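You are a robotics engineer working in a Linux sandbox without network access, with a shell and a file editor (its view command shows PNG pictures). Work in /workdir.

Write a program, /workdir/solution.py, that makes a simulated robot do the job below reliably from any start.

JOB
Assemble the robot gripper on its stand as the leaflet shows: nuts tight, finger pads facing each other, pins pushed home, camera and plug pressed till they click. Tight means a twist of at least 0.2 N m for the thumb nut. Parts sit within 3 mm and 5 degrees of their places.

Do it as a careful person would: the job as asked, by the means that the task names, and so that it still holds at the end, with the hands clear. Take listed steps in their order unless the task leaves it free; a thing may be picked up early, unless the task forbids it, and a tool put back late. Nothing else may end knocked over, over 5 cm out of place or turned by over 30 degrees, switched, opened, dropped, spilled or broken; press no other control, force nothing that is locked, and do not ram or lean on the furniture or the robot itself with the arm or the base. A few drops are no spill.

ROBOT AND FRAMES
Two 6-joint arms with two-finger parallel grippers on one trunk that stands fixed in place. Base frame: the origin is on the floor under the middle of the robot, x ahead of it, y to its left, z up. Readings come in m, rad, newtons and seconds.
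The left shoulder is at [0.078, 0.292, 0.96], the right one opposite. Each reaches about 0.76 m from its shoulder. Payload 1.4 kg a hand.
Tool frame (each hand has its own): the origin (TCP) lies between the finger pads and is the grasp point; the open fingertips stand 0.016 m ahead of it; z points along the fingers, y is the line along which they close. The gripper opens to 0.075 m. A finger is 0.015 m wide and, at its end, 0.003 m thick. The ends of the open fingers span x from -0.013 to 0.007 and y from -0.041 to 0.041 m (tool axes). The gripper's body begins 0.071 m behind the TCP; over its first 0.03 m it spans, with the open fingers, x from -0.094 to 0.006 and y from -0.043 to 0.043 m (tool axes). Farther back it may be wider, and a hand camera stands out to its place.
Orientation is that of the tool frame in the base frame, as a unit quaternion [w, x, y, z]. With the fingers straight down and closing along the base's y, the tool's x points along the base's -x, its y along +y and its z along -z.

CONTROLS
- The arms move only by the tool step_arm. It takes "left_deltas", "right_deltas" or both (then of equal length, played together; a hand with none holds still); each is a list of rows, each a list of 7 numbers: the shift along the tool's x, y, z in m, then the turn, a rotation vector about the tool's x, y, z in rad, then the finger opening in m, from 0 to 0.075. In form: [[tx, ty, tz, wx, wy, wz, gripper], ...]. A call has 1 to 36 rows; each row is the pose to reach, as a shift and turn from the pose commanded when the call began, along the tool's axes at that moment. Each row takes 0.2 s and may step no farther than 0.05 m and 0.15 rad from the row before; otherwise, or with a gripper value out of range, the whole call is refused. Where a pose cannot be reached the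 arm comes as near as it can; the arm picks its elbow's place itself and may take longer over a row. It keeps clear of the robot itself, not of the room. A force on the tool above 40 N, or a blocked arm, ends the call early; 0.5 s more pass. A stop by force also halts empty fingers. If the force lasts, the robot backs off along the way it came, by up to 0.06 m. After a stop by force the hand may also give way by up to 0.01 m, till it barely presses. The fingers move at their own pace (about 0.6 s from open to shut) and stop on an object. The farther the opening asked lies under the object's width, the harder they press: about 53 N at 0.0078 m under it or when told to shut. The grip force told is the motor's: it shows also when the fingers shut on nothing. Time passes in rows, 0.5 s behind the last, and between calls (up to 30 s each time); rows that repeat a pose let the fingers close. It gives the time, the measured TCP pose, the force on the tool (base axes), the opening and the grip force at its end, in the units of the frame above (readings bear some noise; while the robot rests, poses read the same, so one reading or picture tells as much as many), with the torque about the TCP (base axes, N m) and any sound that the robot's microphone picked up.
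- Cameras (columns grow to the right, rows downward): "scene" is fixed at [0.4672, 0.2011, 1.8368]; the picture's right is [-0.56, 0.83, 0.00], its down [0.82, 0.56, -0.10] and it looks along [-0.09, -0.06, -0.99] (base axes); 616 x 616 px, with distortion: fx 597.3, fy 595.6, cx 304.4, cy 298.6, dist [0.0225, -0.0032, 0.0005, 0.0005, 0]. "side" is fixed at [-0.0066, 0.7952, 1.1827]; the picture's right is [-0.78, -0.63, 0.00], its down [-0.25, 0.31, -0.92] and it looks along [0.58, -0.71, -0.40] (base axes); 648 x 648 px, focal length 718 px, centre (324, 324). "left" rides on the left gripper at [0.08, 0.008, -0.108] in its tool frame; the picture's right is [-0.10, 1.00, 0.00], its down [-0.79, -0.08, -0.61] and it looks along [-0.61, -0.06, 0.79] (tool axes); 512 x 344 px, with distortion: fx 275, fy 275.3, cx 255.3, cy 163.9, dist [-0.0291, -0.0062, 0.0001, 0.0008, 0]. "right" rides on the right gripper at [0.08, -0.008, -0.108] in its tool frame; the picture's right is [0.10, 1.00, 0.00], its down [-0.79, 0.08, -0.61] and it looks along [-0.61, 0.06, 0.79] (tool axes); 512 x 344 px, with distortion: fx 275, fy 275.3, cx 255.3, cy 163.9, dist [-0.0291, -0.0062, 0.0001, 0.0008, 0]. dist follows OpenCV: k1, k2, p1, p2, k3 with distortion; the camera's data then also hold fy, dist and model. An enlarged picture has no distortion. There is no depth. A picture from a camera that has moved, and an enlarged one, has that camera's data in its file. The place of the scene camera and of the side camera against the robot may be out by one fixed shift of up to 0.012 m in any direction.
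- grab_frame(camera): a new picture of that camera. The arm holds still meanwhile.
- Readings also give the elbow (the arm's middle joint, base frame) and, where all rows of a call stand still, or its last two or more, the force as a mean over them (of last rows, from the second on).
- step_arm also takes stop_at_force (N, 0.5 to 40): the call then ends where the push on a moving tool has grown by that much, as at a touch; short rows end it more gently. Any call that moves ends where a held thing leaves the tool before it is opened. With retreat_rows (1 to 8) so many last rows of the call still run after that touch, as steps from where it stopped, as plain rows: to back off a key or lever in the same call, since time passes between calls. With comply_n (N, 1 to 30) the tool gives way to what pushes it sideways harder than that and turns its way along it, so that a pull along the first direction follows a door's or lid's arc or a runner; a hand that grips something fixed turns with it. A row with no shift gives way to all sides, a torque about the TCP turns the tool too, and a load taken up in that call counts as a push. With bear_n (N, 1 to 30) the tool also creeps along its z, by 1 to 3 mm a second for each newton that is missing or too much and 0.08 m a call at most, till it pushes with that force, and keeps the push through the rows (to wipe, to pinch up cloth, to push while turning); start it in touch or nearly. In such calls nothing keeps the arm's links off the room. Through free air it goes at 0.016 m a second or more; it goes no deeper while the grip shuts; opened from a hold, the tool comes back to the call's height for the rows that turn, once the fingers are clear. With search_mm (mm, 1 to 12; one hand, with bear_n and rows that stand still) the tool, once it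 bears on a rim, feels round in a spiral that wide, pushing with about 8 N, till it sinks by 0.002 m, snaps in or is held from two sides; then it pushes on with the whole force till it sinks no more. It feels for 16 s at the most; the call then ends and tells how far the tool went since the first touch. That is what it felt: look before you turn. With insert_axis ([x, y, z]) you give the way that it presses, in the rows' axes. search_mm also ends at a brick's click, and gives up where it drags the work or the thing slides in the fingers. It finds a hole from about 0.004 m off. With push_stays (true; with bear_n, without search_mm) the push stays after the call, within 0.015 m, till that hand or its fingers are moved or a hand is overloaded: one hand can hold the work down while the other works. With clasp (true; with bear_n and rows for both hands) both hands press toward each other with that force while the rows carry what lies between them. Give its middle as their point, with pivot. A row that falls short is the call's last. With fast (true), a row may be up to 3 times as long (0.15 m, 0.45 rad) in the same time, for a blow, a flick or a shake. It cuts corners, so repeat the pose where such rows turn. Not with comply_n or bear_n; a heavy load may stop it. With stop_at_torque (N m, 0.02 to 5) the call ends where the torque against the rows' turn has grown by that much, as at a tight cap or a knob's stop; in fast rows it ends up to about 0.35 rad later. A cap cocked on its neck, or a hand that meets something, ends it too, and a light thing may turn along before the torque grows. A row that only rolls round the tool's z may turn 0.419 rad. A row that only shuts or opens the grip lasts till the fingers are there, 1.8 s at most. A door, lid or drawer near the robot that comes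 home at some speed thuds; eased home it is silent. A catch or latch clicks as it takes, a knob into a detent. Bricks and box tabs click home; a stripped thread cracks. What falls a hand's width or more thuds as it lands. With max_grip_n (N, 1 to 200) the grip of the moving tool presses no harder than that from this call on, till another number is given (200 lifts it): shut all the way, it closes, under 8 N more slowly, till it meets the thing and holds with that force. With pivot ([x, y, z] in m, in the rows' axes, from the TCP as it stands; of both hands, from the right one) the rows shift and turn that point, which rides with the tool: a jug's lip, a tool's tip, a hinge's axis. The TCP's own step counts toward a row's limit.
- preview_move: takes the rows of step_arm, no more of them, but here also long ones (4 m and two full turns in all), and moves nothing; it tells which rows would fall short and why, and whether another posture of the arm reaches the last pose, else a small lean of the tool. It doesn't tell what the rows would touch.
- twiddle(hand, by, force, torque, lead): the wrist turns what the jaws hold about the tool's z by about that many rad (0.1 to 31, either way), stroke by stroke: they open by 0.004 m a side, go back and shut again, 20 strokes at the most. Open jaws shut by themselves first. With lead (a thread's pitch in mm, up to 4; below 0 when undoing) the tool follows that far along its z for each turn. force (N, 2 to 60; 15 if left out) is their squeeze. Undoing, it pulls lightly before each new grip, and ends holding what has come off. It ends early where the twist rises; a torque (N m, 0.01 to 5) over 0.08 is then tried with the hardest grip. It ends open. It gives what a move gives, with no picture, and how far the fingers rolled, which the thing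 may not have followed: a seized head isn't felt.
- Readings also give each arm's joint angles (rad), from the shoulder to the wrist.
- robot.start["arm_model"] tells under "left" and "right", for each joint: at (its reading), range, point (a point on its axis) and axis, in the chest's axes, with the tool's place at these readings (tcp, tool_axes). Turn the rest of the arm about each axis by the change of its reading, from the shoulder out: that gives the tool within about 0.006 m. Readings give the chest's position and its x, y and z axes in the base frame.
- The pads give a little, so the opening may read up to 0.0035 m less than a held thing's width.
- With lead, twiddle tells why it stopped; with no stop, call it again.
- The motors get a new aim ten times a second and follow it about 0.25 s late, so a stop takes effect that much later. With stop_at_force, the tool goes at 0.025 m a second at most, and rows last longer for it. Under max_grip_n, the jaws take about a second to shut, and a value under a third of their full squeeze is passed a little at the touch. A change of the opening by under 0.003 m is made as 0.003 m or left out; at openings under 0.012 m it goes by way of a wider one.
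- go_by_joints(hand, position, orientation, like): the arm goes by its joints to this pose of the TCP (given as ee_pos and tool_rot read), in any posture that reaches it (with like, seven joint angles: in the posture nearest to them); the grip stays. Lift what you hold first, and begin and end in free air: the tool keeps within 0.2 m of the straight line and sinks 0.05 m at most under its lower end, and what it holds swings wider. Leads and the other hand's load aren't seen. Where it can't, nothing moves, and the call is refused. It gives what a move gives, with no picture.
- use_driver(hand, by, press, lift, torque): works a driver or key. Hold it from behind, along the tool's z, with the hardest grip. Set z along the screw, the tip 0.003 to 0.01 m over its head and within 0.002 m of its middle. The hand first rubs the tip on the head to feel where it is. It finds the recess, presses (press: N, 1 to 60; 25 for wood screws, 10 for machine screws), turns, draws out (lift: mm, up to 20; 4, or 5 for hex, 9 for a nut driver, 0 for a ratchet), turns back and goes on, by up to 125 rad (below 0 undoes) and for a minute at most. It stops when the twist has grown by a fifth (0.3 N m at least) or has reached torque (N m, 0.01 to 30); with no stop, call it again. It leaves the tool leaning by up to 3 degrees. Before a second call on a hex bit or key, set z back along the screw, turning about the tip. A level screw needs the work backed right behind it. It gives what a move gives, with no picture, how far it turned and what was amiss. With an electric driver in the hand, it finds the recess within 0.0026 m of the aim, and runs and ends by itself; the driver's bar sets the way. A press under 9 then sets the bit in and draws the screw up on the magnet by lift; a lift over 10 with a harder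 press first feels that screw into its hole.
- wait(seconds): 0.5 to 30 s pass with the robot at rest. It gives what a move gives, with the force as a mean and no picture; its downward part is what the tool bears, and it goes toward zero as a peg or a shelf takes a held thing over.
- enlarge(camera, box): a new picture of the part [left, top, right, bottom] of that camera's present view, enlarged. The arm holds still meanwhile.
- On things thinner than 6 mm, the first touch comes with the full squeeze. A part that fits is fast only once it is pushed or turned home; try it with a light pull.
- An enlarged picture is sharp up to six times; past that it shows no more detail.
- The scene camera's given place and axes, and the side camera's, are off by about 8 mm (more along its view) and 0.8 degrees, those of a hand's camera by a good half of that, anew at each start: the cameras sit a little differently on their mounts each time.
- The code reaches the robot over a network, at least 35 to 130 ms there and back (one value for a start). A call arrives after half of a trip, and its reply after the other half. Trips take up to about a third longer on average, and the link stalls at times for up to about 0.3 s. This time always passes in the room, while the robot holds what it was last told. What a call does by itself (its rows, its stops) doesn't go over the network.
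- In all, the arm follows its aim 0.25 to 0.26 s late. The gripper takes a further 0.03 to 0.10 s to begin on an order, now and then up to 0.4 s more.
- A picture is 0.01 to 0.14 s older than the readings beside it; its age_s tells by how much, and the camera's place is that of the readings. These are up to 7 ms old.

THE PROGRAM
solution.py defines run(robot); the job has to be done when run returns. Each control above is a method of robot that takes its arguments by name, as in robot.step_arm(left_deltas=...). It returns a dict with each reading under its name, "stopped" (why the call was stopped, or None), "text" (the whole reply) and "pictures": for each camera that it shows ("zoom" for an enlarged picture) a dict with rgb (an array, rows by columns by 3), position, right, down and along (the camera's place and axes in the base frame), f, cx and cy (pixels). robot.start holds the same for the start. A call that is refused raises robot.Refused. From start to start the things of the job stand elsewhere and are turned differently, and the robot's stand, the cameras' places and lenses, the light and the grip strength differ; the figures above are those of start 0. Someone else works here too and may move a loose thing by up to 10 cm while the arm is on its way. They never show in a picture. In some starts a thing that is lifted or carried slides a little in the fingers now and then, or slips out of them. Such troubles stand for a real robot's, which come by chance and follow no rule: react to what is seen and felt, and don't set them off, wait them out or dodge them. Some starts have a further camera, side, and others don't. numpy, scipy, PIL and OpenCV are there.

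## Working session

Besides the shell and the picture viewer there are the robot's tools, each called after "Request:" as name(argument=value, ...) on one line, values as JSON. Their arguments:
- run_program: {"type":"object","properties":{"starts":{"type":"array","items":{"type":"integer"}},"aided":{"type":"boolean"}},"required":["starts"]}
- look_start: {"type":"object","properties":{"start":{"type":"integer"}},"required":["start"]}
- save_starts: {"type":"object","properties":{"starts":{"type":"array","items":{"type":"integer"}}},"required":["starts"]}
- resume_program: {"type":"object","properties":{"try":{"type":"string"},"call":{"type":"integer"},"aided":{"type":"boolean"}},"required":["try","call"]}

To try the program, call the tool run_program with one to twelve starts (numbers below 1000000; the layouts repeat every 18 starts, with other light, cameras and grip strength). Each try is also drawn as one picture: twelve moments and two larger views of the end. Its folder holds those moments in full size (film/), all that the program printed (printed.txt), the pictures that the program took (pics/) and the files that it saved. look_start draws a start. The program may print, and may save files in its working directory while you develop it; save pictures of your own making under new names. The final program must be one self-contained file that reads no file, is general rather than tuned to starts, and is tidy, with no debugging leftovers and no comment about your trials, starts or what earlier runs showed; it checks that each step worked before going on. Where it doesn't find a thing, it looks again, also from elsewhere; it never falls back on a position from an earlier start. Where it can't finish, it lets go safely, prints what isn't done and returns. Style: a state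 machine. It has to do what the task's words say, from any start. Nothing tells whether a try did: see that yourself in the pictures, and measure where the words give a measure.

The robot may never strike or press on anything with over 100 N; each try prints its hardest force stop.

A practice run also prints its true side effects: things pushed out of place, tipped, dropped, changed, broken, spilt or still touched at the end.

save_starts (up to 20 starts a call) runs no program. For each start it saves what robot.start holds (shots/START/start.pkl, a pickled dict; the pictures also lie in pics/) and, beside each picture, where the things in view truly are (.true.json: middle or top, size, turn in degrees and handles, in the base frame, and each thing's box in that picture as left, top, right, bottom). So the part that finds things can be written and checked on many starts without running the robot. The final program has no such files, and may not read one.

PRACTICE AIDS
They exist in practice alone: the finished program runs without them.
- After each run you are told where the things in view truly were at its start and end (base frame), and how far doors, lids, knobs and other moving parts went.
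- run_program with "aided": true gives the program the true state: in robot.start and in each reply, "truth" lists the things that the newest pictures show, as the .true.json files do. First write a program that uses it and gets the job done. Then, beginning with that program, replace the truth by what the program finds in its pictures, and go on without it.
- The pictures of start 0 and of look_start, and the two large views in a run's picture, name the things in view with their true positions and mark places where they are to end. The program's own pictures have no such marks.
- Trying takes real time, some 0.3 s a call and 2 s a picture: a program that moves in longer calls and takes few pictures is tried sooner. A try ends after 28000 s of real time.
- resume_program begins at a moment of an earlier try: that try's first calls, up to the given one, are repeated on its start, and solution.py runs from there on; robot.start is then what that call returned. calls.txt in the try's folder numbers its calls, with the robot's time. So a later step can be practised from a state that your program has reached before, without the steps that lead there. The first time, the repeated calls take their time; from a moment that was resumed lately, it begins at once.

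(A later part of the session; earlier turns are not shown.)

View /workdir/v/a.png

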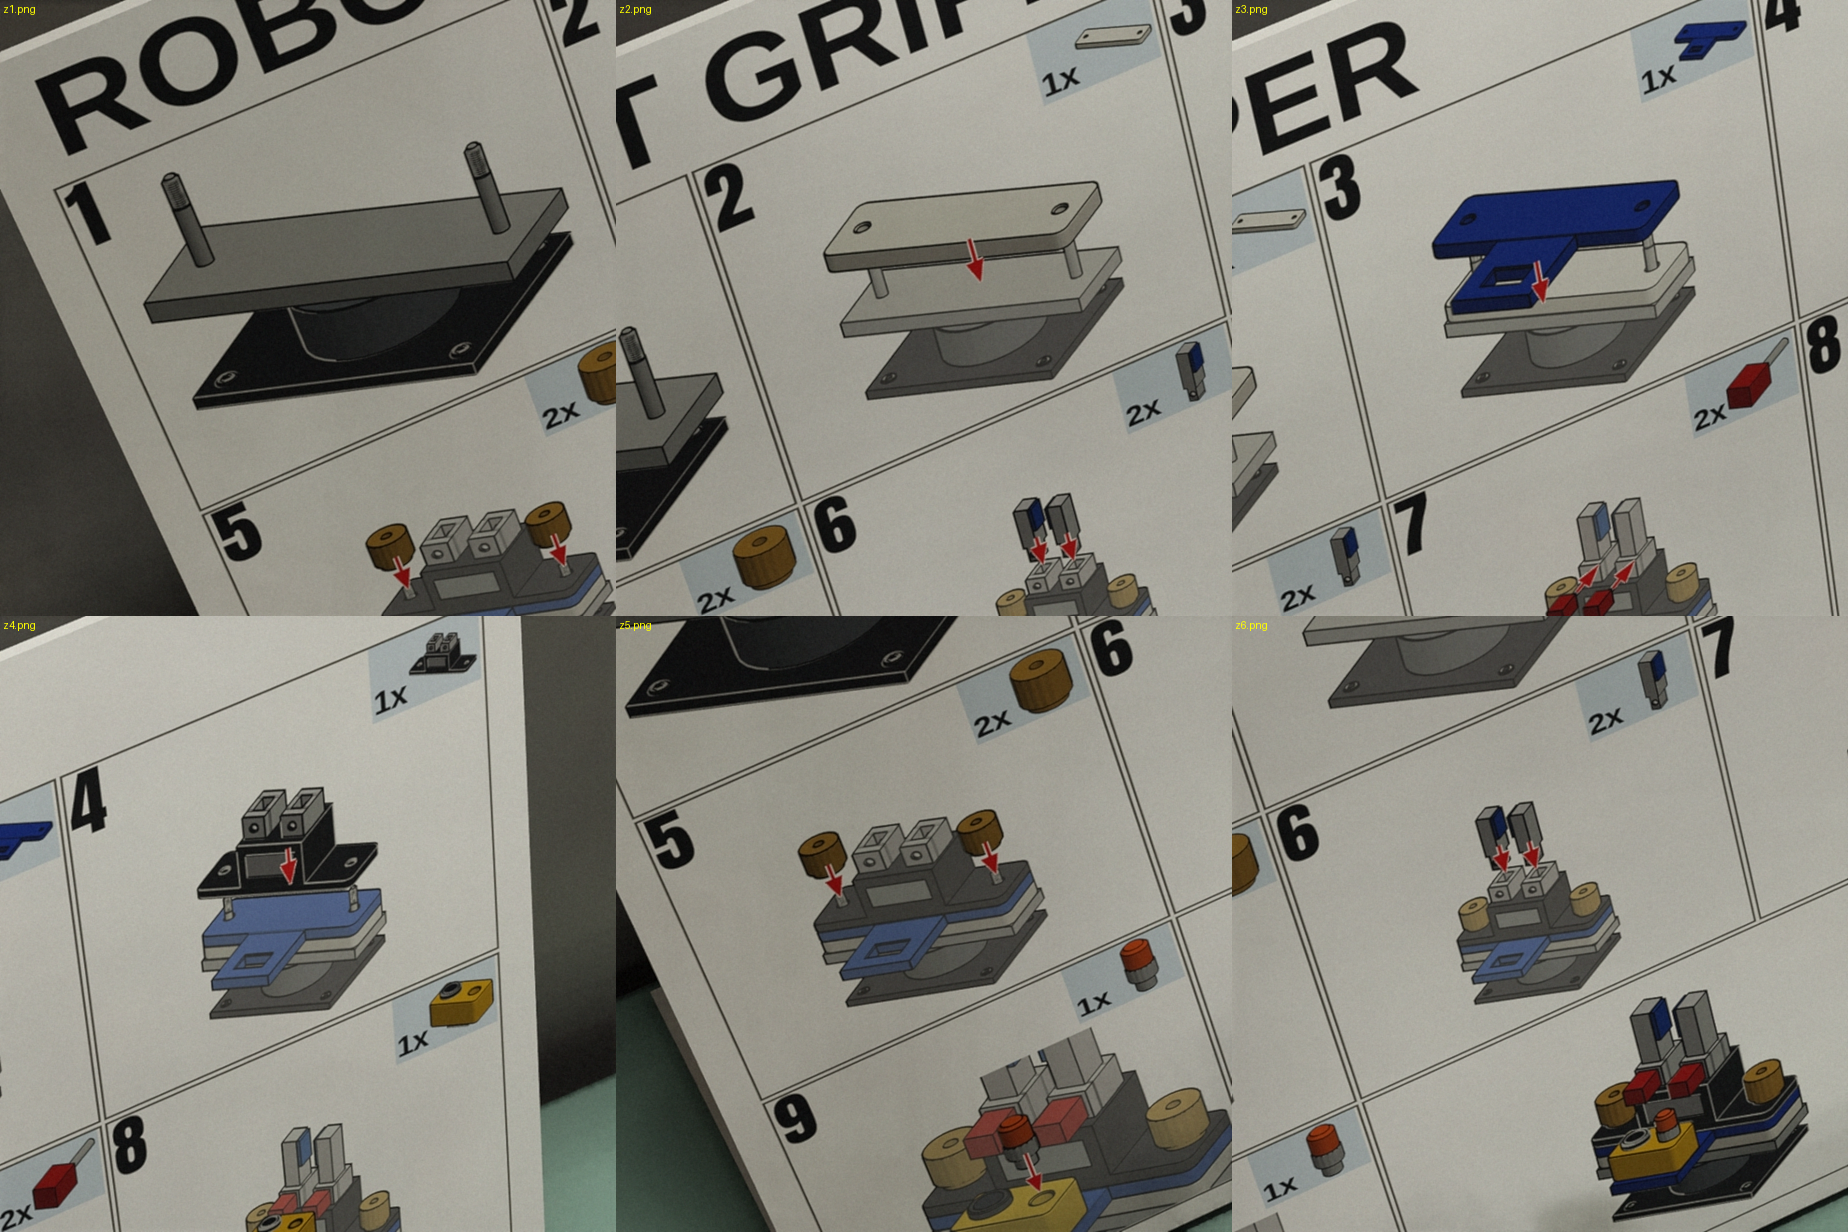

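View /workdir/v/b.png

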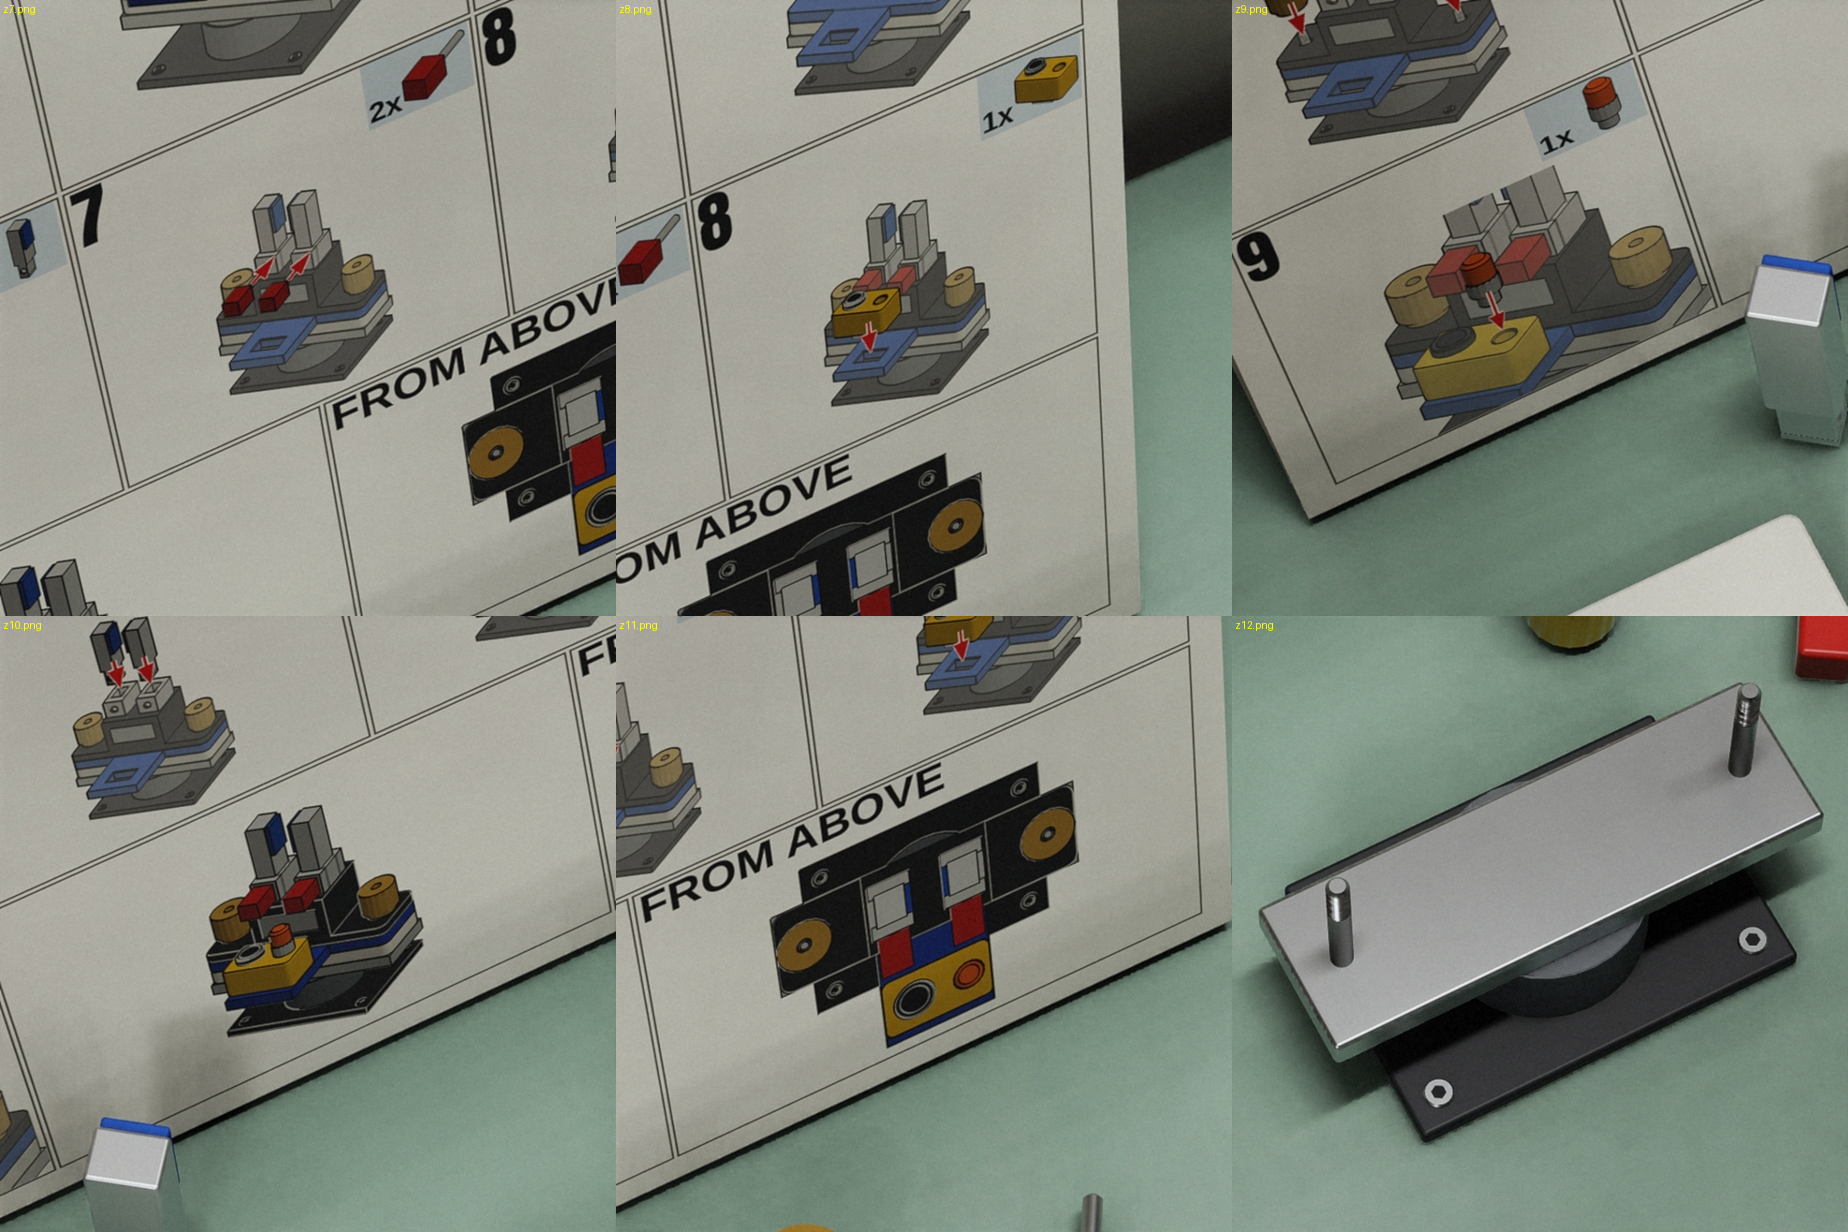

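View /workdir/runs/002_start15/film.png

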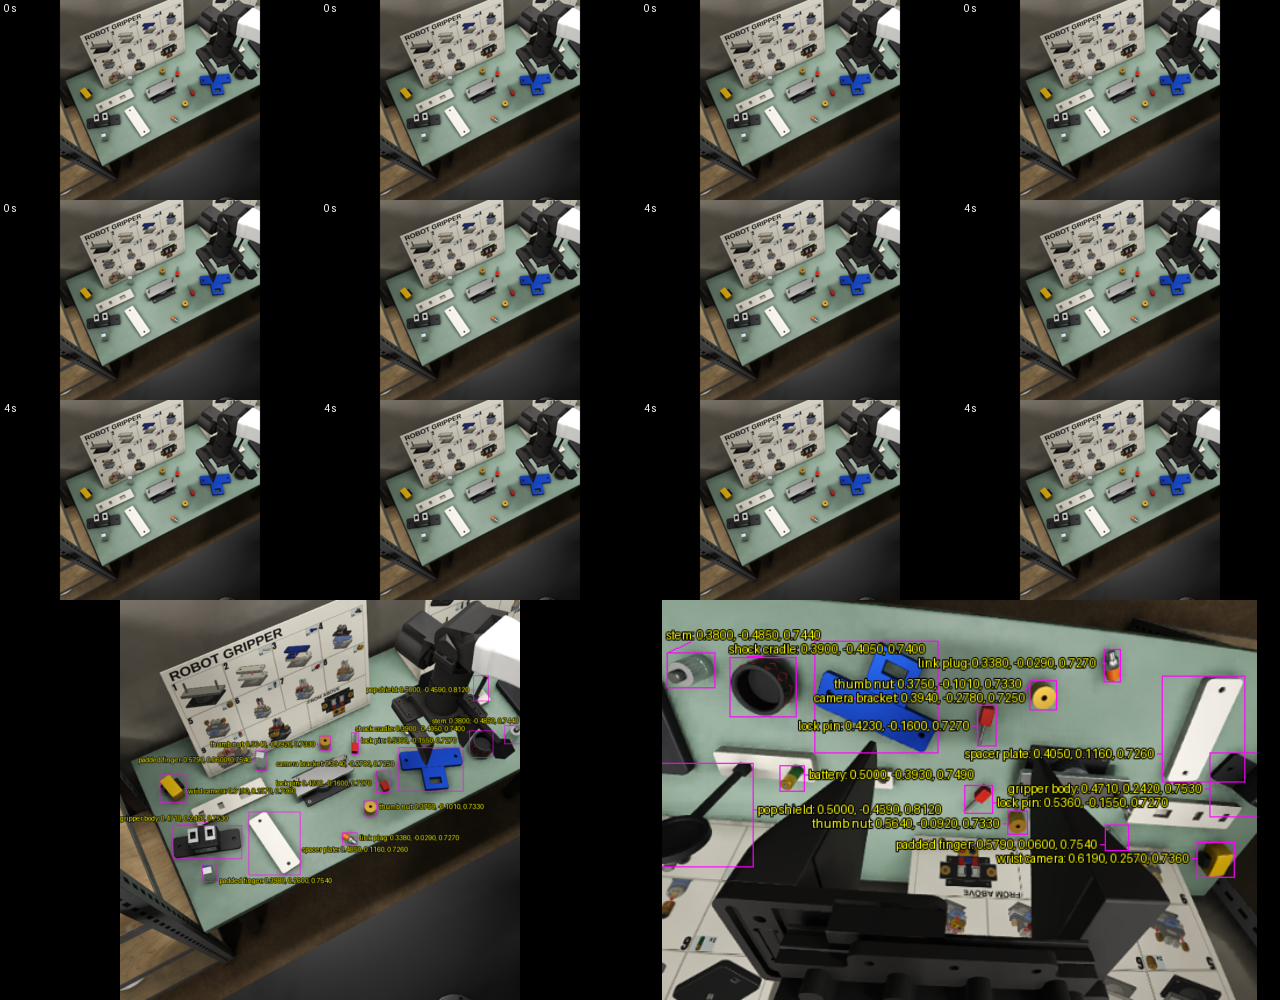

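```bash
cd /workdir && cat runs/002_start15/calls.txt | head; head -c 1500 runs/002_start15/printed.txt; python3 - <<'E'
import pickle,numpy as np
for s in range(18):
    d=pickle.load(open(f'shots/{s}/start.pkl','rb'))
    P=d['pictures']
    print(s,'sc',P['scene']['position'],P['scene']['along'],P['scene']['f'],P['scene']['rgb'].shape[:2],'side',P['side']['position'] if 'side' in P else None,'h',P['left']['f'],P['left']['rgb'].shape[:2],'chest',d['chest position'],d['chest axes'][0], d['left_ee_pos'],d['right_ee_pos'])
E
```

```text
1 0.1 s enlarge
2 0.4 s enlarge
3 0.7 s enlarge
4 1.0 s enlarge
5 1.3 s enlarge
6 1.6 s enlarge
7 1.9 s enlarge
8 2.2 s enlarge
9 2.5 s enlarge
10 2.8 s enlarge
1.87 times; it has an f, cx and cy of its own
{'position': array([0.0816, 0.1844, 1.754 ]), 'right': array([-0.477 , -0.8789,  0.    ]), 'down': array([-0.8084,  0.4387, -0.3925]), 'along': array([ 0.3449, -0.1872, -0.9198]), 'f': 1437.7, 'cx': 456.0, 'cy': 576.4, 'age_s': 0.029, 'rgb': (616, 616, 3)}
6.16 times; it has an f, cx and cy of its own
{'position': array([0.0816, 0.1844, 1.754 ]), 'right': array([-0.477 , -0.8789,  0.    ]), 'down': array([-0.8084,  0.4387, -0.3925]), 'along': array([ 0.3449, -0.1872, -0.9198]), 'f': 4735.3, 'cx': 1441.3, 'cy': 1223.7, 'age_s': 0.043, 'rgb': (616, 616, 3)}
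6.16 times; it has an f, cx and cy of its own
{'position': array([0.0816, 0.1844, 1.754 ]), 'right': array([-0.477 , -0.8789,  0.    ]), 'down': array([-0.8084,  0.4387, -0.3925]), 'along': array([ 0.3449, -0.1872, -0.9198]), 'f': 4739.2, 'cx': 981.2, 'cy': 1409.9, 'age_s': 0.04, 'rgb': (616, 616, 3)}
6.17 times; it has an f, cx and cy of its own
{'position': array([0.0816, 0.1844, 1.754 ]), 'right': array([-0.477 , -0.8789,  0.    ]), 'down': array([-0.8084,  0.4387, -0.3925]), 'along': array([ 0.3449, -0.1872, -0.9198]), 'f': 4743.1, 'cx': 520.0, 'cy': 1595.8, 'age_s': 0.041, 'rgb': (616, 616, 3)}
6.17 times; it has an f, cx and cy of its own
{'position': array([0.0816, 0.1844, 1.754 ]), 'right': array([-0.477 , -0.8789,  0.    ]), 'down': array([-0.8084,  0.4387, -0.3925]), 'along': array([ 0.3449, -0.1872, -0.9198]), 'f': 4743.1, 'cx': 58.1, 'cy': 1780.3, 'age_s': 0.042, 'rgb0 sc [0.4672 0.2011 1.8368] [-0.0866 -0.0587 -0.9945] 597.3 (616, 616) side [-0.0066  0.7952  1.1827] h 275.0 (344, 512) chest [0.0, -0.0, 0.9602] [1.0, 0.0, 0.0] [0.2848, 0.174, 0.9971] [0.2786, -0.4408, 0.9707]
1 sc [ 0.4085 -0.4119  1.7076] [-0.0838  0.3704 -0.9251] 679.9 (616, 616) side [-0.0623  0.987   1.2898] h 275.0 (344, 512) chest [-0.0001, -0.0, 0.96] [1.0, -0.0004, 0.0] [0.2687, 0.0562, 0.9716] [0.2313, -0.494, 0.97]
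2 sc [ 0.4683 -0.0026  1.7156] [-0.1018 -0.1124 -0.9884] 574.8 (616, 616) side [ 0.065  -0.7983  1.175 ] h 275.0 (344, 512) chest [0.0002, 0.0001, 0.9599] [1.0, -0.0004, 0.0] [0.2735, 0.0211, 0.9723] [0.3328, -0.3204, 0.9718]
3 sc [0.5004 0.0546 1.8391] [-0.1029  0.036  -0.994 ] 559.9 (616, 616) side [-0.1173  0.7857  1.2241] h 275.0 (344, 512) chest [0.0, -0.0001, 0.96] [1.0, -0.0004, 0.0] [0.2586, 0.575, 0.9726] [0.3393, -0.2019, 0.9718]
4 sc [0.3458 0.1374 1.7452] [ 0.0309  0.1013 -0.9944] 619.7 (616, 616) side [ 0.1948 -0.5548  1.1559] h 275.0 (344, 512) chest [-0.0001, 0.0001, 0.9599] [1.0, -0.0004, 0.0] [0.1509, 0.5291, 1.0159] [0.2665, -0.0624, 0.998]
5 sc [0.5584 0.0908 1.7011] [-0.2142  0.0348 -0.9762] 763.7 (616, 616) side [ 0.066  -0.9973  1.1213] h 275.0 (344, 512) chest [0.0002, 0.0001, 0.96] [1.0, -0.0004, 0.0] [0.2758, 0.1878, 1.0325] [0.3112, -0.1114, 0.9719]
6 sc [0.4632 0.1949 1.7505] [-0.0519 -0.2405 -0.9693] 701.0 (616, 616) side [ 0.0028 -0.7529  1.2121] h 275.0 (344, 512) chest [0.0001, 0.0002, 0.9599] [1.0, -0.0004, 0.0] [0.2677, 0.0515, 0.9725] [0.3625, -0.262, 0.9716]
7 sc [ 0.2061 -0.119   1.7668] [ 0.2805  0.0393 -0.9591] 572.9 (616, 616) side [-0.1246 -1.1019  1.1588] h 275.0 (344, 512) chest [0.0, 0.0001, 0.9601] [1.0, 0.0, 0.0] [0.3051, 0.1396, 0.9718] [0.2735, -0.4423, 1.0119]
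8 sc [ 0.1504 -0.0924  1.8371] [ 0.3359  0.0628 -0.9398] 621.1 (616, 616) side [0.0657 0.831  1.2737] h 275.0 (344, 512) chest [-0.0001, -0.0001, 0.9599] [1.0, -0.0004, 0.0] [0.342, 0.2867, 1.0288] [0.2892, -0.4164, 0.9693]
9 sc [0.2391 0.19   1.7417] [ 0.1526 -0.1528 -0.9764] 631.3 (616, 616) side [-0.3707 -0.1507  1.253 ] h 275.0 (344, 512) chest [-0.0, -0.0, 0.9602] [1.0, 0.0, 0.0] [0.2863, 0.4222, 0.9678] [0.3635, -0.263, 0.9721]
10 sc [0.4952 0.366  1.7136] [-0.038  -0.297  -0.9541] 777.5 (616, 616) side [ 0.048  -0.7343  1.1574] h 275.0 (344, 512) chest [-0.0001, 0.0001, 0.9601] [1.0, -0.0004, 0.0] [0.3015, 0.147, 0.9723] [0.3152, -0.1137, 0.9718]
11 sc [0.5713 0.4902 1.7135] [-0.1696 -0.2897 -0.942 ] 598.2 (616, 616) side [-0.1546  0.7598  1.2044] h 275.0 (344, 512) chest [-0.0002, -0.0001, 0.96] [1.0, 0.0, 0.0] [0.3452, 0.231, 0.973] [0.3186, -0.0985, 0.972]
12 sc [0.2633 0.1538 1.7332] [ 0.152  -0.0471 -0.9873] 651.6 (616, 616) side [ 0.31   -0.6745  1.0791] h 275.0 (344, 512) chest [-0.0, 0.0, 0.9599] [1.0, -0.0004, 0.0] [0.2451, 0.4808, 1.0256] [0.3159, -0.1137, 0.9727]
13 sc [0.18   0.3075 1.7235] [ 0.2584 -0.2367 -0.9366] 685.5 (616, 616) side [ 0.0616 -0.5718  1.1392] h 275.0 (344, 512) chest [0.0001, 0.0002, 0.9599] [1.0, 0.0, 0.0] [0.1694, 0.5236, 1.0156] [0.3155, -0.1054, 0.9719]
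14 sc [0.5272 0.0498 1.7476] [-0.0435  0.0866 -0.9953] 702.1 (616, 616) side [-0.2894  0.9278  1.3905] h 275.0 (344, 512) chest [-0.0001, -0.0001, 0.9602] [1.0, -0.0004, 0.0] [0.2916, 0.1626, 1.011] [0.3164, -0.1067, 0.9721]
15 sc [0.0816 0.1844 1.754 ] [ 0.3449 -0.1872 -0.9198] 769.2 (616, 616) side [-0.0494 -0.6755  1.1795] h 275.0 (344, 512) chest [0.0001, 0.0, 0.96] [1.0, -0.0004, 0.0] [0.2088, 0.5009, 0.9722] [0.342, -0.199, 0.9721]
16 sc [0.4998 0.1368 1.7496] [ 0.0171 -0.1961 -0.9804] 581.5 (616, 616) side [ 0.0347 -0.6928  1.2393] h 275.0 (344, 512) chest [-0.0001, 0.0, 0.9601] [1.0, -0.0004, 0.0] [0.3105, 0.121, 0.9726] [0.2958, -0.1549, 1.02]
17 sc [0.3755 0.1451 1.7353] [ 0.0478 -0.1553 -0.9867] 622.9 (616, 616) side [-0.367  -0.1581  1.2438] h 275.0 (344, 512) chest [-0.0, 0.0001, 0.96] [1.0, 0.0, 0.0] [0.2878, 0.4204, 0.9694] [0.2829, -0.1769, 1.0134]
```

```bash
cd /workdir && cat > solution.py <<'E'
import time,os,sys,numpy as np
from PIL import Image
def run(robot):
    print(os.getcwd(),sys.version,os.cpu_count(),[a for a in dir(robot) if not a.startswith('_')])
    print(robot.start.keys())
    def show(r,t0):
        print('--',round(time.time()-t0,2),{k:v for k,v in r.items() if k not in('pictures','text','truth')},list(r['pictures']))
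        print(r['text'])
    t0=time.time(); r=robot.step_arm(left_deltas=[[-0.04,0,0,0,0,0,0.075],[-0.08,0,0.02,0,0,0,0.075],[-0.08,0,0.06,0,0,0,0.075]]); show(r,t0)
    t0=time.time(); r=robot.wait(seconds=1); show(r,t0)
    t0=time.time(); r=robot.grab_frame(camera='left'); show(r,t0)
    t0=time.time(); r=robot.enlarge(camera='left',box=[200,100,300,200]); show(r,t0); print(r['pictures']['zoom']['rgb'].shape)
    t0=time.time(); r=robot.enlarge(camera='left',box=[200,100,400,150]); show(r,t0); print(r['pictures']['zoom']['rgb'].shape)
    t0=time.time(); r=robot.enlarge(camera='left',box=[0,0,512,344]); show(r,t0); print(r['pictures']['zoom']['rgb'].shape)
    t0=time.time(); r=robot.enlarge(camera='left',box=[128,86,384,258]); show(r,t0); print(r['pictures']['zoom']['rgb'].shape)
    t0=time.time(); r=robot.preview_move(left_deltas=[[-0.1,0,0,0,0,0,0.075],[-0.3,0,0.02,0,0,0,0.075]]); show(r,t0)
    t0=time.time(); r=robot.step_arm(left_deltas=[[0,0,0,0,0,0,0.0]]); show(r,t0)
    t0=time.time(); r=robot.grab_frame(camera='left')
    for k in range(6):
        t0=time.time(); r=robot.step_arm(left_deltas=[[0.001,0,0,0,0,0,0.0]]); print(time.time()-t0,r['time'],r['left_ee_pos'],r['left_wrist_force'])
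    for k in range(8):
        t0=time.time(); r=robot.step_arm(left_deltas=[[0,0.001,0,0,0,0,0.0]]); print(time.time()-t0,r['time'],r['left_ee_pos'],r['left_wrist_force'])
    for k in range(8):
        t0=time.time(); r=robot.step_arm(left_deltas=[[0,-0.001,0,0,0,0,0.0]]); print(time.time()-t0,r['time'],r['left_ee_pos'],r['left_wrist_force'])
    for k in range(8):
        t0=time.time(); r=robot.step_arm(left_deltas=[[0,0,-0.001,0,0,0,0.0]]); print(time.time()-t0,r['time'],r['left_ee_pos'],r['left_wrist_force'])
    t0=time.time(); r=robot.go_by_joints(hand='right',position=[0.4,-0.2,0.9],orientation=[0,0,1,0]); show(r,t0)
    for c in('scene','side'):
        t0=time.time(); r=robot.grab_frame(camera=c); print(time.time()-t0)
E
```

```text
(no output)
```

Request:
run_program(starts=[0])

```text
start 0: the program ran to its end; ended at 29 s after 43 calls; force stops 0; side effects: none; picture: runs/003_start0/film.png
truly, at the start (base frame, m): spacer plate middle [0.4, 0.417, 0.726], turned -7.0 degrees; camera bracket middle [0.389, -0.04, 0.725], turned 3.0 degrees; gripper body middle [0.431, 0.262, 0.753], turned -99.0 degrees; padded finger middle [0.411, 0.126, 0.754], turned 141.0 degrees; lock pin middle [0.564, -0.01, 0.727], turned -71.0 degrees; padded finger middle [0.692, 0.403, 0.754], turned 162.0 degrees; lock pin middle [0.562, -0.069, 0.727], turned -103.0 degrees; thumb nut middle [0.362, 0.255, 0.733], turned -11.0 degrees; thumb nut middle [0.557, -0.13, 0.733], turned 170.0 degrees; wrist camera middle [0.551, 0.172, 0.736], turned -168.0 degrees; link plug middle [0.507, -0.204, 0.727], turned 125.0 degrees; stem middle [0.38, -0.335, 0.744], turned -90.0 degrees; pop shield middle [0.5, -0.309, 0.812], turned -90.0 degrees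; cast foot middle [0.459, -0.44, 0.735], turned -90.0 degrees; shock cradle middle [0.39, -0.255, 0.74], turned -90.0 degrees; microphone body middle [0.385, -0.645, 0.755], turned -90.0 degrees
truly, at the end (base frame, m): spacer plate middle [0.4, 0.417, 0.726], turned -7.0 degrees; camera bracket middle [0.389, -0.04, 0.725], turned 3.0 degrees; gripper body middle [0.431, 0.262, 0.753], turned -99.0 degrees; padded finger middle [0.411, 0.126, 0.754], turned 141.0 degrees; lock pin middle [0.564, -0.01, 0.727], turned -71.0 degrees; padded finger middle [0.692, 0.403, 0.754], turned 162.0 degrees; lock pin middle [0.562, -0.069, 0.727], turned -103.0 degrees; thumb nut middle [0.362, 0.255, 0.733], turned -11.0 degrees; thumb nut middle [0.557, -0.13, 0.733], turned 170.0 degrees; wrist camera middle [0.551, 0.172, 0.736], turned -168.0 degrees; link plug middle [0.507, -0.204, 0.727], turned 125.0 degrees; shock cradle middle [0.39, -0.255, 0.74], turned -90.0 degrees; pop shield middle [0.5, -0.309, 0.812], turned -90.0 degrees; battery middle [0.5, -0.243, 0.749], turned -90.0 degrees; stem middle [0.38, -0.335, 0.744], turned -90.0 degrees; cast foot middle [0.459, -0.44, 0.735], turned -90.0 degrees
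342407227 17.5 [0.358, 0.1797, 0.9351] [0.2, 0.0, 0.1]
0.5160081386566162 18.3 [0.3579, 0.1792, 0.9353] [-0.3, 0.5, 0.2]
0.5176732540130615 19.1 [0.3581, 0.1785, 0.9359] [-1.0, -0.3, -0.8]
0.370847225189209 19.8 [0.3588, 0.1773, 0.9362] [-2.9, 0.9, -0.4]
0.37810587882995605 20.6 [0.3581, 0.1765, 0.9361] [-1.6, 1.3, -0.5]
0.4710080623626709 21.3 [0.3574, 0.1756, 0.9368] [-1.4, 0.1, -1.8]
0.8219678401947021 22.1 [0.3577, 0.1754, 0.9365] [-0.2, 0.9, -0.2]
0.5034725666046143 22.9 [0.3587, 0.1751, 0.9374] [-0.6, 0.9, -0.7]
0.5076260566711426 23.6 [0.3595, 0.1747, 0.9387] [-0.7, 0.1, -0.8]
0.47843170166015625 24.4 [0.3589, 0.1751, 0.9392] [-0.9, 1.9, -0.1]
0.3907763957977295 25.1 [0.3593, 0.1743, 0.9406] [-1.4, 1.6, 0.0]
0.40486955642700195 25.9 [0.3595, 0.1743, 0.9406] [-0.9, 0.3, -1.4]
0.4794306755065918 26.7 [0.3588, 0.1745, 0.941] [-0.6, 0.6, -0.1]
0.8166773319244385 27.4 [0.3588, 0.1746, 0.9417] [-0.9, 1.2, -0.9]
-- 0.84 {'stopped': None, 'time': 28.7, 'left_ee_pos': [0.359, 0.1748, 0.9418], 'left_tool_rot': [0.001, 0.0, 1.0, -0.004], 'left_wrist_force': [-0.1, 0.0, -0.4], 'left_wrist_torque': [-0.06, 0.0, -0.02], 'left_opening': 0.0, 'left_grasp_force': 40.9, 'left_joint angles': [0.347, 0.36, 0.0, 1.548, 1.229, 1.564, 0.347], 'left_elbow': [0.1659, 0.262, 1.2071], 'right_ee_pos': [0.3994, -0.197, 0.901], 'right_tool_rot': [0.003, -0.003, 1.0, 0.002], 'right_wrist_force': [-1.9, 0.0, -0.2], 'right_wrist_torque': [0.05, 0.03, 0.05], 'right_opening': 0.075, 'right_grasp_force': 0.2, 'right_joint angles': [0.262, 0.506, 0.0, 1.503, 1.127, 1.569, 0.257], 'right_elbow': [0.2031, -0.2619, 1.1911], 'chest position': [0.0, 0.0001, 0.9602], 'chest axes': [[1.0, 0.0001, 0.0], [-0.0001, 1.0, 0.0], [0.0, 0.0, 1.0]]} []
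time: 28.7
left_ee_pos: [0.359, 0.1748, 0.9418]
left_tool_rot: [0.001, 0.0, 1.0, -0.004]
left_wrist_force: [-0.1, 0.0, -0.4]
left_wrist_torque: [-0.06, 0.0, -0.02]
left_opening: 0.0
left_grasp_force: 40.9
left_joint angles: [0.347, 0.36, 0.0, 1.548, 1.229, 1.564, 0.347]
left_elbow: [0.1659, 0.262, 1.2071]
right_ee_pos: [0.3994, -0.197, 0.901]
right_tool_rot: [0.003, -0.003, 1.0, 0.002]
right_wrist_force: [-1.9, 0.0, -0.2]
right_wrist_torque: [0.05, 0.03, 0.05]
right_opening: 0.075
right_grasp_force: 0.2
right_joint angles: [0.262, 0.506, 0.0, 1.503, 1.127, 1.569, 0.257]
right_elbow: [0.2031, -0.2619, 1.1911]
chest position: [0.0, 0.0001, 0.9602]
chest axes: [[1.0, 0.0001, 0.0], [-0.0001, 1.0, 0.0], [0.0, 0.0, 1.0]]
0.8816690444946289
0.6385383605957031
```

```bash
cd /workdir; cut -c1-900 runs/003_start0/printed.txt
```

```text
/workdir/runs/003_start0 3.13.15 (main, Aug  5 2026, 12:25:43) [GCC 15.3.0] 2 ['Refused', 'start']
dict_keys(['stopped', 'text', 'time', 'left_ee_pos', 'left_tool_rot', 'left_wrist_force', 'left_wrist_torque', 'left_opening', 'left_grasp_force', 'left_joint angles', 'left_elbow', 'right_ee_pos', 'right_tool_rot', 'right_wrist_force', 'right_wrist_torque', 'right_opening', 'right_grasp_force', 'right_joint angles', 'right_elbow', 'chest position', 'chest axes', 'pictures', 'arm_model'])
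-- 0.84 {'stopped': None, 'time': 1.2, 'left_ee_pos': [0.366, 0.1709, 0.94], 'left_tool_rot': [0.004, -0.001, 1.0, -0.004], 'left_wrist_force': [4.6, -2.0, 0.7], 'left_wrist_torque': [0.03, 0.06, -0.01], 'left_opening': 0.075, 'left_grasp_force': 0.1, 'left_joint angles': [0.351, 0.386, 0.0, 1.522, 1.223, 1.566, 0.353], 'left_elbow': [0.1718, 0.2591, 1.2049], 'right_ee_pos': [0.2786, -0.4408, 0.9707], 'right_tool_rot': [-0.001, 0.002, 1.0, -0.003], 'right_wrist_force': [0.1, -0.4, 0.4], 'right_wrist_torque': [-0.01, -0.02, -0.01], 'right_opening': 0.075, 'right_grasp_force': 0.1, 'right_joint angles': [-0.489, 0.099, 0.0, 1.759, 1.283, 1.576, -0.487], 'right_elbow': [0.1011, -0.322, 1.223], "left joints allow a turn about the tool's z of": [2.443, -1.745], 'chest position': [0.0, -0.0, 0.9602], 'chest axes': [[1.0, 0.0, 0.0], [0.0, 1.0, 0.0], [0.0, 0.0, 1.0]]} []
time: 1.2
left_ee_pos: [0.366, 0.1709, 0.94]
left_tool_rot: [0.004, -0.001, 1.0, -0.004]
left_wrist_force: [4.6, -2.0, 0.7]
left_wrist_torque: [0.03, 0.06, -0.01]
left_opening: 0.075
left_grasp_force: 0.1
left_joint angles: [0.351, 0.386, 0.0, 1.522, 1.223, 1.566, 0.353]
left_elbow: [0.1718, 0.2591, 1.2049]
right_ee_pos: [0.2786, -0.4408, 0.9707]
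right_tool_rot: [-0.001, 0.002, 1.0, -0.003]
right_wrist_force: [0.1, -0.4, 0.4]
right_wrist_torque: [-0.01, -0.02, -0.01]
right_opening: 0.075
right_grasp_force: 0.1
right_joint angles: [-0.489, 0.099, 0.0, 1.759, 1.283, 1.576, -0.487]
right_elbow: [0.1011, -0.322, 1.223]
left joints allow a turn about the tool's z of: [2.443, -1.745]
chest position: [0.0, -0.0, 0.9602]
chest axes: [[1.0, 0.0, 0.0], [0.0, 1.0, 0.0], [0.0, 0.0, 1.0]]
-- 0.83 {'stopped': None, 'time': 2.7, 'left_ee_pos': [0.3653, 0.1714, 0.9394], 'left_tool_rot': [0.003, -0.001, 1.0, -0.004], 'left_wrist_force': [1.0, -0.3, 0.7], 'left_mean force': [0.54, -0.62, 0.71], 'left_wrist_torque': [0.02, 0.01, -0.01], 'left_opening': 0.075, 'left_grasp_force': 0.2, 'left_joint angles': [0.351, 0.386, 0.0, 1.524, 1.225, 1.566, 0.353], 'left_elbow': [0.1718, 0.2591, 1.2049], 'right_ee_pos': [0.2786, -0.4408, 0.9707], 'right_tool_rot': [-0.001, 0.002, 1.0, -0.003], 'right_wrist_force': [0.4, 0.7, 0.2], 'right_mean force': [0.13, 0.12, -0.16], 'right_wrist_torque': [-0.01, -0.03, 0.0], 'right_opening': 0.075, 'right_grasp_force': 0.1, 'right_joint angles': [-0.49, 0.099, 0.0, 1.759, 1.283, 1.576, -0.487], 'right_elbow': [0.1011, -0.322, 1.223], 'chest position': [0.0, -0.0, 0.9602], 'chest axes': [[1.0, 0.0, 0.0], [0.0, 1.0, 0.0], [0.0, 0.0, 1.0]]} []
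time: 2.7
left_ee_pos: [0.3653, 0.1714, 0.9394]
left_tool_rot: [0.003, -0.001, 1.0, -0.004]
left_wrist_force: [1.0, -0.3, 0.7]
left_mean force: [0.54, -0.62, 0.71]
left_wrist_torque: [0.02, 0.01, -0.01]
left_opening: 0.075
left_grasp_force: 0.2
left_joint angles: [0.351, 0.386, 0.0, 1.524, 1.225, 1.566, 0.353]
left_elbow: [0.1718, 0.2591, 1.2049]
right_ee_pos: [0.2786, -0.4408, 0.9707]
right_tool_rot: [-0.001, 0.002, 1.0, -0.003]
right_wrist_force: [0.4, 0.7, 0.2]
right_mean force: [0.13, 0.12, -0.16]
right_wrist_torque: [-0.01, -0.03, 0.0]
right_opening: 0.075
right_grasp_force: 0.1
right_joint angles: [-0.49, 0.099, 0.0, 1.759, 1.283, 1.576, -0.487]
right_elbow: [0.1011, -0.322, 1.223]
chest position: [0.0, -0.0, 0.9602]
chest axes: [[1.0, 0.0, 0.0], [0.0, 1.0, 0.0], [0.0, 0.0, 1.0]]
-- 0.58 {'stopped': None, 'taken': ''} ['left']
taken
-- 0.41 {'stopped': None, '3.45 times; it has an f, cx and cy of its own': ''} ['zoom']
3.45 times; it has an f, cx and cy of its own
(346, 512, 3)
-- 0.36 {'stopped': None, '2.54 times; it has an f, cx and cy of its own': ''} ['zoom']
2.54 times; it has an f, cx and cy of its own
(346, 512, 3)
-- 0.4 {'stopped': None, '0.94 times; it has an f, cx and cy of its own': ''} ['zoom']
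0.94 times; it has an f, cx and cy of its own
(346, 512, 3)
-- 0.41 {'stopped': None, '1.98 times; it has an f, cx and cy of its own': ''} ['zoom']
1.98 times; it has an f, cx and cy of its own
(346, 512, 3)
-- 0.17 {'stopped': None, 'left hand would fall short': 'row 2 (row 2: joint 4 at its end (1 is at the shoulder); short by 0.191 m and 0.0 rad; no clear posture reaches the last pose from here)'} []
left hand would fall short: row 2 (row 2: joint 4 at its end (1 is at the shoulder); short by 0.191 m and 0.0 rad; no clear posture reaches the last pose from here)
-- 0.77 {'stopped': None, 'time': 4.5, 'left_ee_pos': [0.3649, 0.1714, 0.9387], 'left_tool_rot': [0.002, 0.001, 1.0, -0.004], 'left_wrist_force': [0.8, -0.7, 0.7], 'left_mean force': [0.78, -0.37, 0.45], 'left_wrist_torque': [0.0, 0.02, 0.0], 'left_opening': 0.0, 'left_grasp_force': 40.8, 'left_joint angles': [0.349, 0.386, 0.0, 1.525, 1.222, 1.564, 0.349], 'left_elbow': [0.1718, 0.2591, 1.2049], 'right_ee_pos': [0.2786, -0.4408, 0.9707], 'right_tool_rot': [-0.001, 0.002, 1.0, -0.003], 'right_wrist_force': [0.0, -0.7, -0.3], 'right_mean force': [-0.22, -0.14, 0.11], 'right_wrist_torque': [0.02, -0.02, 0.01], 'right_opening': 0.075, 'right_grasp_force': 0.0, 'right_joint angles': [-0.49, 0.099, 0.0, 1.759, 1.283, 1.576, -0.487], 'right_elbow': [0.1011, -0.322, 1.223], "left joints allow a turn about the tool's z of": [2.443, -1.745], 'chest position': [0.0, -0.0, 0.9602], 'chest axes': [[
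time: 4.5
left_ee_pos: [0.3649, 0.1714, 0.9387]
left_tool_rot: [0.002, 0.001, 1.0, -0.004]
left_wrist_force: [0.8, -0.7, 0.7]
left_mean force: [0.78, -0.37, 0.45]
left_wrist_torque: [0.0, 0.02, 0.0]
left_opening: 0.0
left_grasp_force: 40.8
left_joint angles: [0.349, 0.386, 0.0, 1.525, 1.222, 1.564, 0.349]
left_elbow: [0.1718, 0.2591, 1.2049]
right_ee_pos: [0.2786, -0.4408, 0.9707]
right_tool_rot: [-0.001, 0.002, 1.0, -0.003]
right_wrist_force: [0.0, -0.7, -0.3]
right_mean force: [-0.22, -0.14, 0.11]
right_wrist_torque: [0.02, -0.02, 0.01]
right_opening: 0.075
right_grasp_force: 0.0
right_joint angles: [-0.49, 0.099, 0.0, 1.759, 1.283, 1.576, -0.487]
right_elbow: [0.1011, -0.322, 1.223]
left joints allow a turn about the tool's z of: [2.443, -1.745]
chest position: [0.0, -0.0, 0.9602]
chest axes: [[1.0, 0.0, 0.0], [0.0, 1.0, 0.0], [0.0, 0.0, 1.0]]
0.4842844009399414 5.3 [0.3641, 0.1717, 0.9379] [1.2, -1.4, 1.6]
0.7757501602172852 6.0 [0.3629, 0.1716, 0.9366] [5.5, -2.2, 1.8]
0.46125268936157227 6.8 [0.3616, 0.1729, 0.9362] [1.5, -0.8, 0.2]
0.47679805755615234 7.6 [0.3611, 0.1734, 0.9361] [5.3, -2.3, 0.4]
0.4819526672363281 8.3 [0.3594, 0.1736, 0.9356] [0.8, -0.5, -0.3]
0.49039387702941895 9.1 [0.3584, 0.1737, 0.9356] [0.6, -1.3, 0.3]
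0.6692707538604736 9.9 [0.3581, 0.1748, 0.9356] [0.0, -0.8, -1.7]
0.46887803077697754 10.6 [0.3584, 0.1744, 0.9353] [0.7, -0.1, -0.6]
0.8407580852508545 11.4 [0.3586, 0.176, 0.9358] [1.6, -0.5, 0.2]
0.5097334384918213 12.2 [0.3588, 0.1775, 0.9352] [1.1, -1.7, 0.5]
0.49503254890441895 12.9 [0.3588, 0.1781, 0.9357] [1.6, -0.2, 0.5]
0.4491617679595947 13.7 [0.3586, 0.1796, 0.9356] [-1.1, 0.2, -1.1]
0.5055441856384277 14.5 [0.3587, 0.1812, 0.9354] [-1.3, 0.4, -0.3]
0.44179201126098633 15.2 [0.3587, 0.1811, 0.9353] [1.2, -0.9, 0.1]
0.34154844284057617 16.0 [0.3583, 0.1809, 0.9352] [0.7, -0.6, -0.1]
0.7057347297668457 16.8 [0.3582, 0.1802, 0.9352] [0.2, 0.3, -0.4]
0.33393335342407227 17.5 [0.358, 0.1797, 0.9351] [0.2, 0.0, 0.1]
0.5160081386566162 18.3 [0.3579, 0.1792, 0.9353] [-0.3, 0.5, 0.2]
0.5176732540130615 19.1 [0.3581, 0.1785, 0.9359] [-1.0, -0.3, -0.8]
0.370847225189209 19.8 [0.3588, 0.1773, 0.9362] [-2.9, 0.9, -0.4]
0.37810587882995605 20.6 [0.3581, 0.1765, 0.9361] [-1.6, 1.3, -0.5]
0.4710080623626709 21.3 [0.3574, 0.1756, 0.9368] [-1.4, 0.1, -1.8]
0.8219678401947021 22.1 [0.3577, 0.1754, 0.9365] [-0.2, 0.9, -0.2]
0.5034725666046143 22.9 [0.3587, 0.1751, 0.9374] [-0.6, 0.9, -0.7]
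0.5076260566711426 23.6 [0.3595, 0.1747, 0.9387] [-0.7, 0.1, -0.8]
0.47843170166015625 24.4 [0.3589, 0.1751, 0.9392] [-0.9, 1.9, -0.1]
0.3907763957977295 25.1 [0.3593, 0.1743, 0.9406] [-1.4, 1.6, 0.0]
0.40486955642700195 25.9 [0.3595, 0.1743, 0.9406] [-0.9, 0.3, -1.4]
0.4794306755065918 26.7 [0.3588, 0.1745, 0.941] [-0.6, 0.6, -0.1]
0.8166773319244385 27.4 [0.3588, 0.1746, 0.9417] [-0.9, 1.2, -0.9]
-- 0.84 {'stopped': None, 'time': 28.7, 'left_ee_pos': [0.359, 0.1748, 0.9418], 'left_tool_rot': [0.001, 0.0, 1.0, -0.004], 'left_wrist_force': [-0.1, 0.0, -0.4], 'left_wrist_torque': [-0.06, 0.0, -0.02], 'left_opening': 0.0, 'left_grasp_force': 40.9, 'left_joint angles': [0.347, 0.36, 0.0, 1.548, 1.229, 1.564, 0.347], 'left_elbow': [0.1659, 0.262, 1.2071], 'right_ee_pos': [0.3994, -0.197, 0.901], 'right_tool_rot': [0.003, -0.003, 1.0, 0.002], 'right_wrist_force': [-1.9, 0.0, -0.2], 'right_wrist_torque': [0.05, 0.03, 0.05], 'right_opening': 0.075, 'right_grasp_force': 0.2, 'right_joint angles': [0.262, 0.506, 0.0, 1.503, 1.127, 1.569, 0.257], 'right_elbow': [0.2031, -0.2619, 1.1911], 'chest position': [0.0, 0.0001, 0.9602], 'chest axes': [[1.0, 0.0001, 0.0], [-0.0001, 1.0, 0.0], [0.0, 0.0, 1.0]]} []
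time: 28.7
left_ee_pos: [0.359, 0.1748, 0.9418]
left_tool_rot: [0.001, 0.0, 1.0, -0.004]
left_wrist_force: [-0.1, 0.0, -0.4]
left_wrist_torque: [-0.06, 0.0, -0.02]
left_opening: 0.0
left_grasp_force: 40.9
left_joint angles: [0.347, 0.36, 0.0, 1.548, 1.229, 1.564, 0.347]
left_elbow: [0.1659, 0.262, 1.2071]
right_ee_pos: [0.3994, -0.197, 0.901]
right_tool_rot: [0.003, -0.003, 1.0, 0.002]
right_wrist_force: [-1.9, 0.0, -0.2]
right_wrist_torque: [0.05, 0.03, 0.05]
right_opening: 0.075
right_grasp_force: 0.2
right_joint angles: [0.262, 0.506, 0.0, 1.503, 1.127, 1.569, 0.257]
right_elbow: [0.2031, -0.2619, 1.1911]
chest position: [0.0, 0.0001, 0.9602]
chest axes: [[1.0, 0.0001, 0.0], [-0.0001, 1.0, 0.0], [0.0, 0.0, 1.0]]
0.8816690444946289
0.6385383605957031
```

```bash
cd /workdir && cat > solution.py <<'E'
import numpy as np,pickle
from PIL import Image
def proj(p,X):
    d=np.array(X)-p['position']; z=d@p['along']
    return np.array([p['cx']+p['f']*(d@p['right'])/z,p['cy']+p['f']*(d@p['down'])/z]),z
def run(robot):
    robot.go_by_joints(hand='left',position=[0.15,0.45,1.05],orientation=[0,0,1,0])
    robot.go_by_joints(hand='right',position=[0.15,-0.45,1.05],orientation=[0,0,1,0])
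    out=[]
    T=robot.start['truth']
    T=T['things'] if isinstance(T,dict) else T
    for cam in('scene','side'):
        p=robot.grab_frame(camera=cam)['pictures'][cam]
        out.append((cam,'all',None,p))
        for t in T:
            if t['name'] in('spacer plate','camera bracket','gripper body','padded finger','lock pin','thumb nut','wrist camera','link plug'):
                uv,z=proj(p,t['centre']); h=max(52,p['f']*max(t['size'])*0.62/z)
                W=p['rgb'].shape[0]
                uv=np.clip(uv,h,W-h)
                r=robot.enlarge(camera=cam,box=[int(uv[0]-h),int(uv[1]-h),int(uv[0]+h),int(uv[1]+h)])
                out.append((cam,t['name'],t,r['pictures']['zoom']))
    pickle.dump(out,open('z.pkl','wb'))
E
```

```text
(no output)
```

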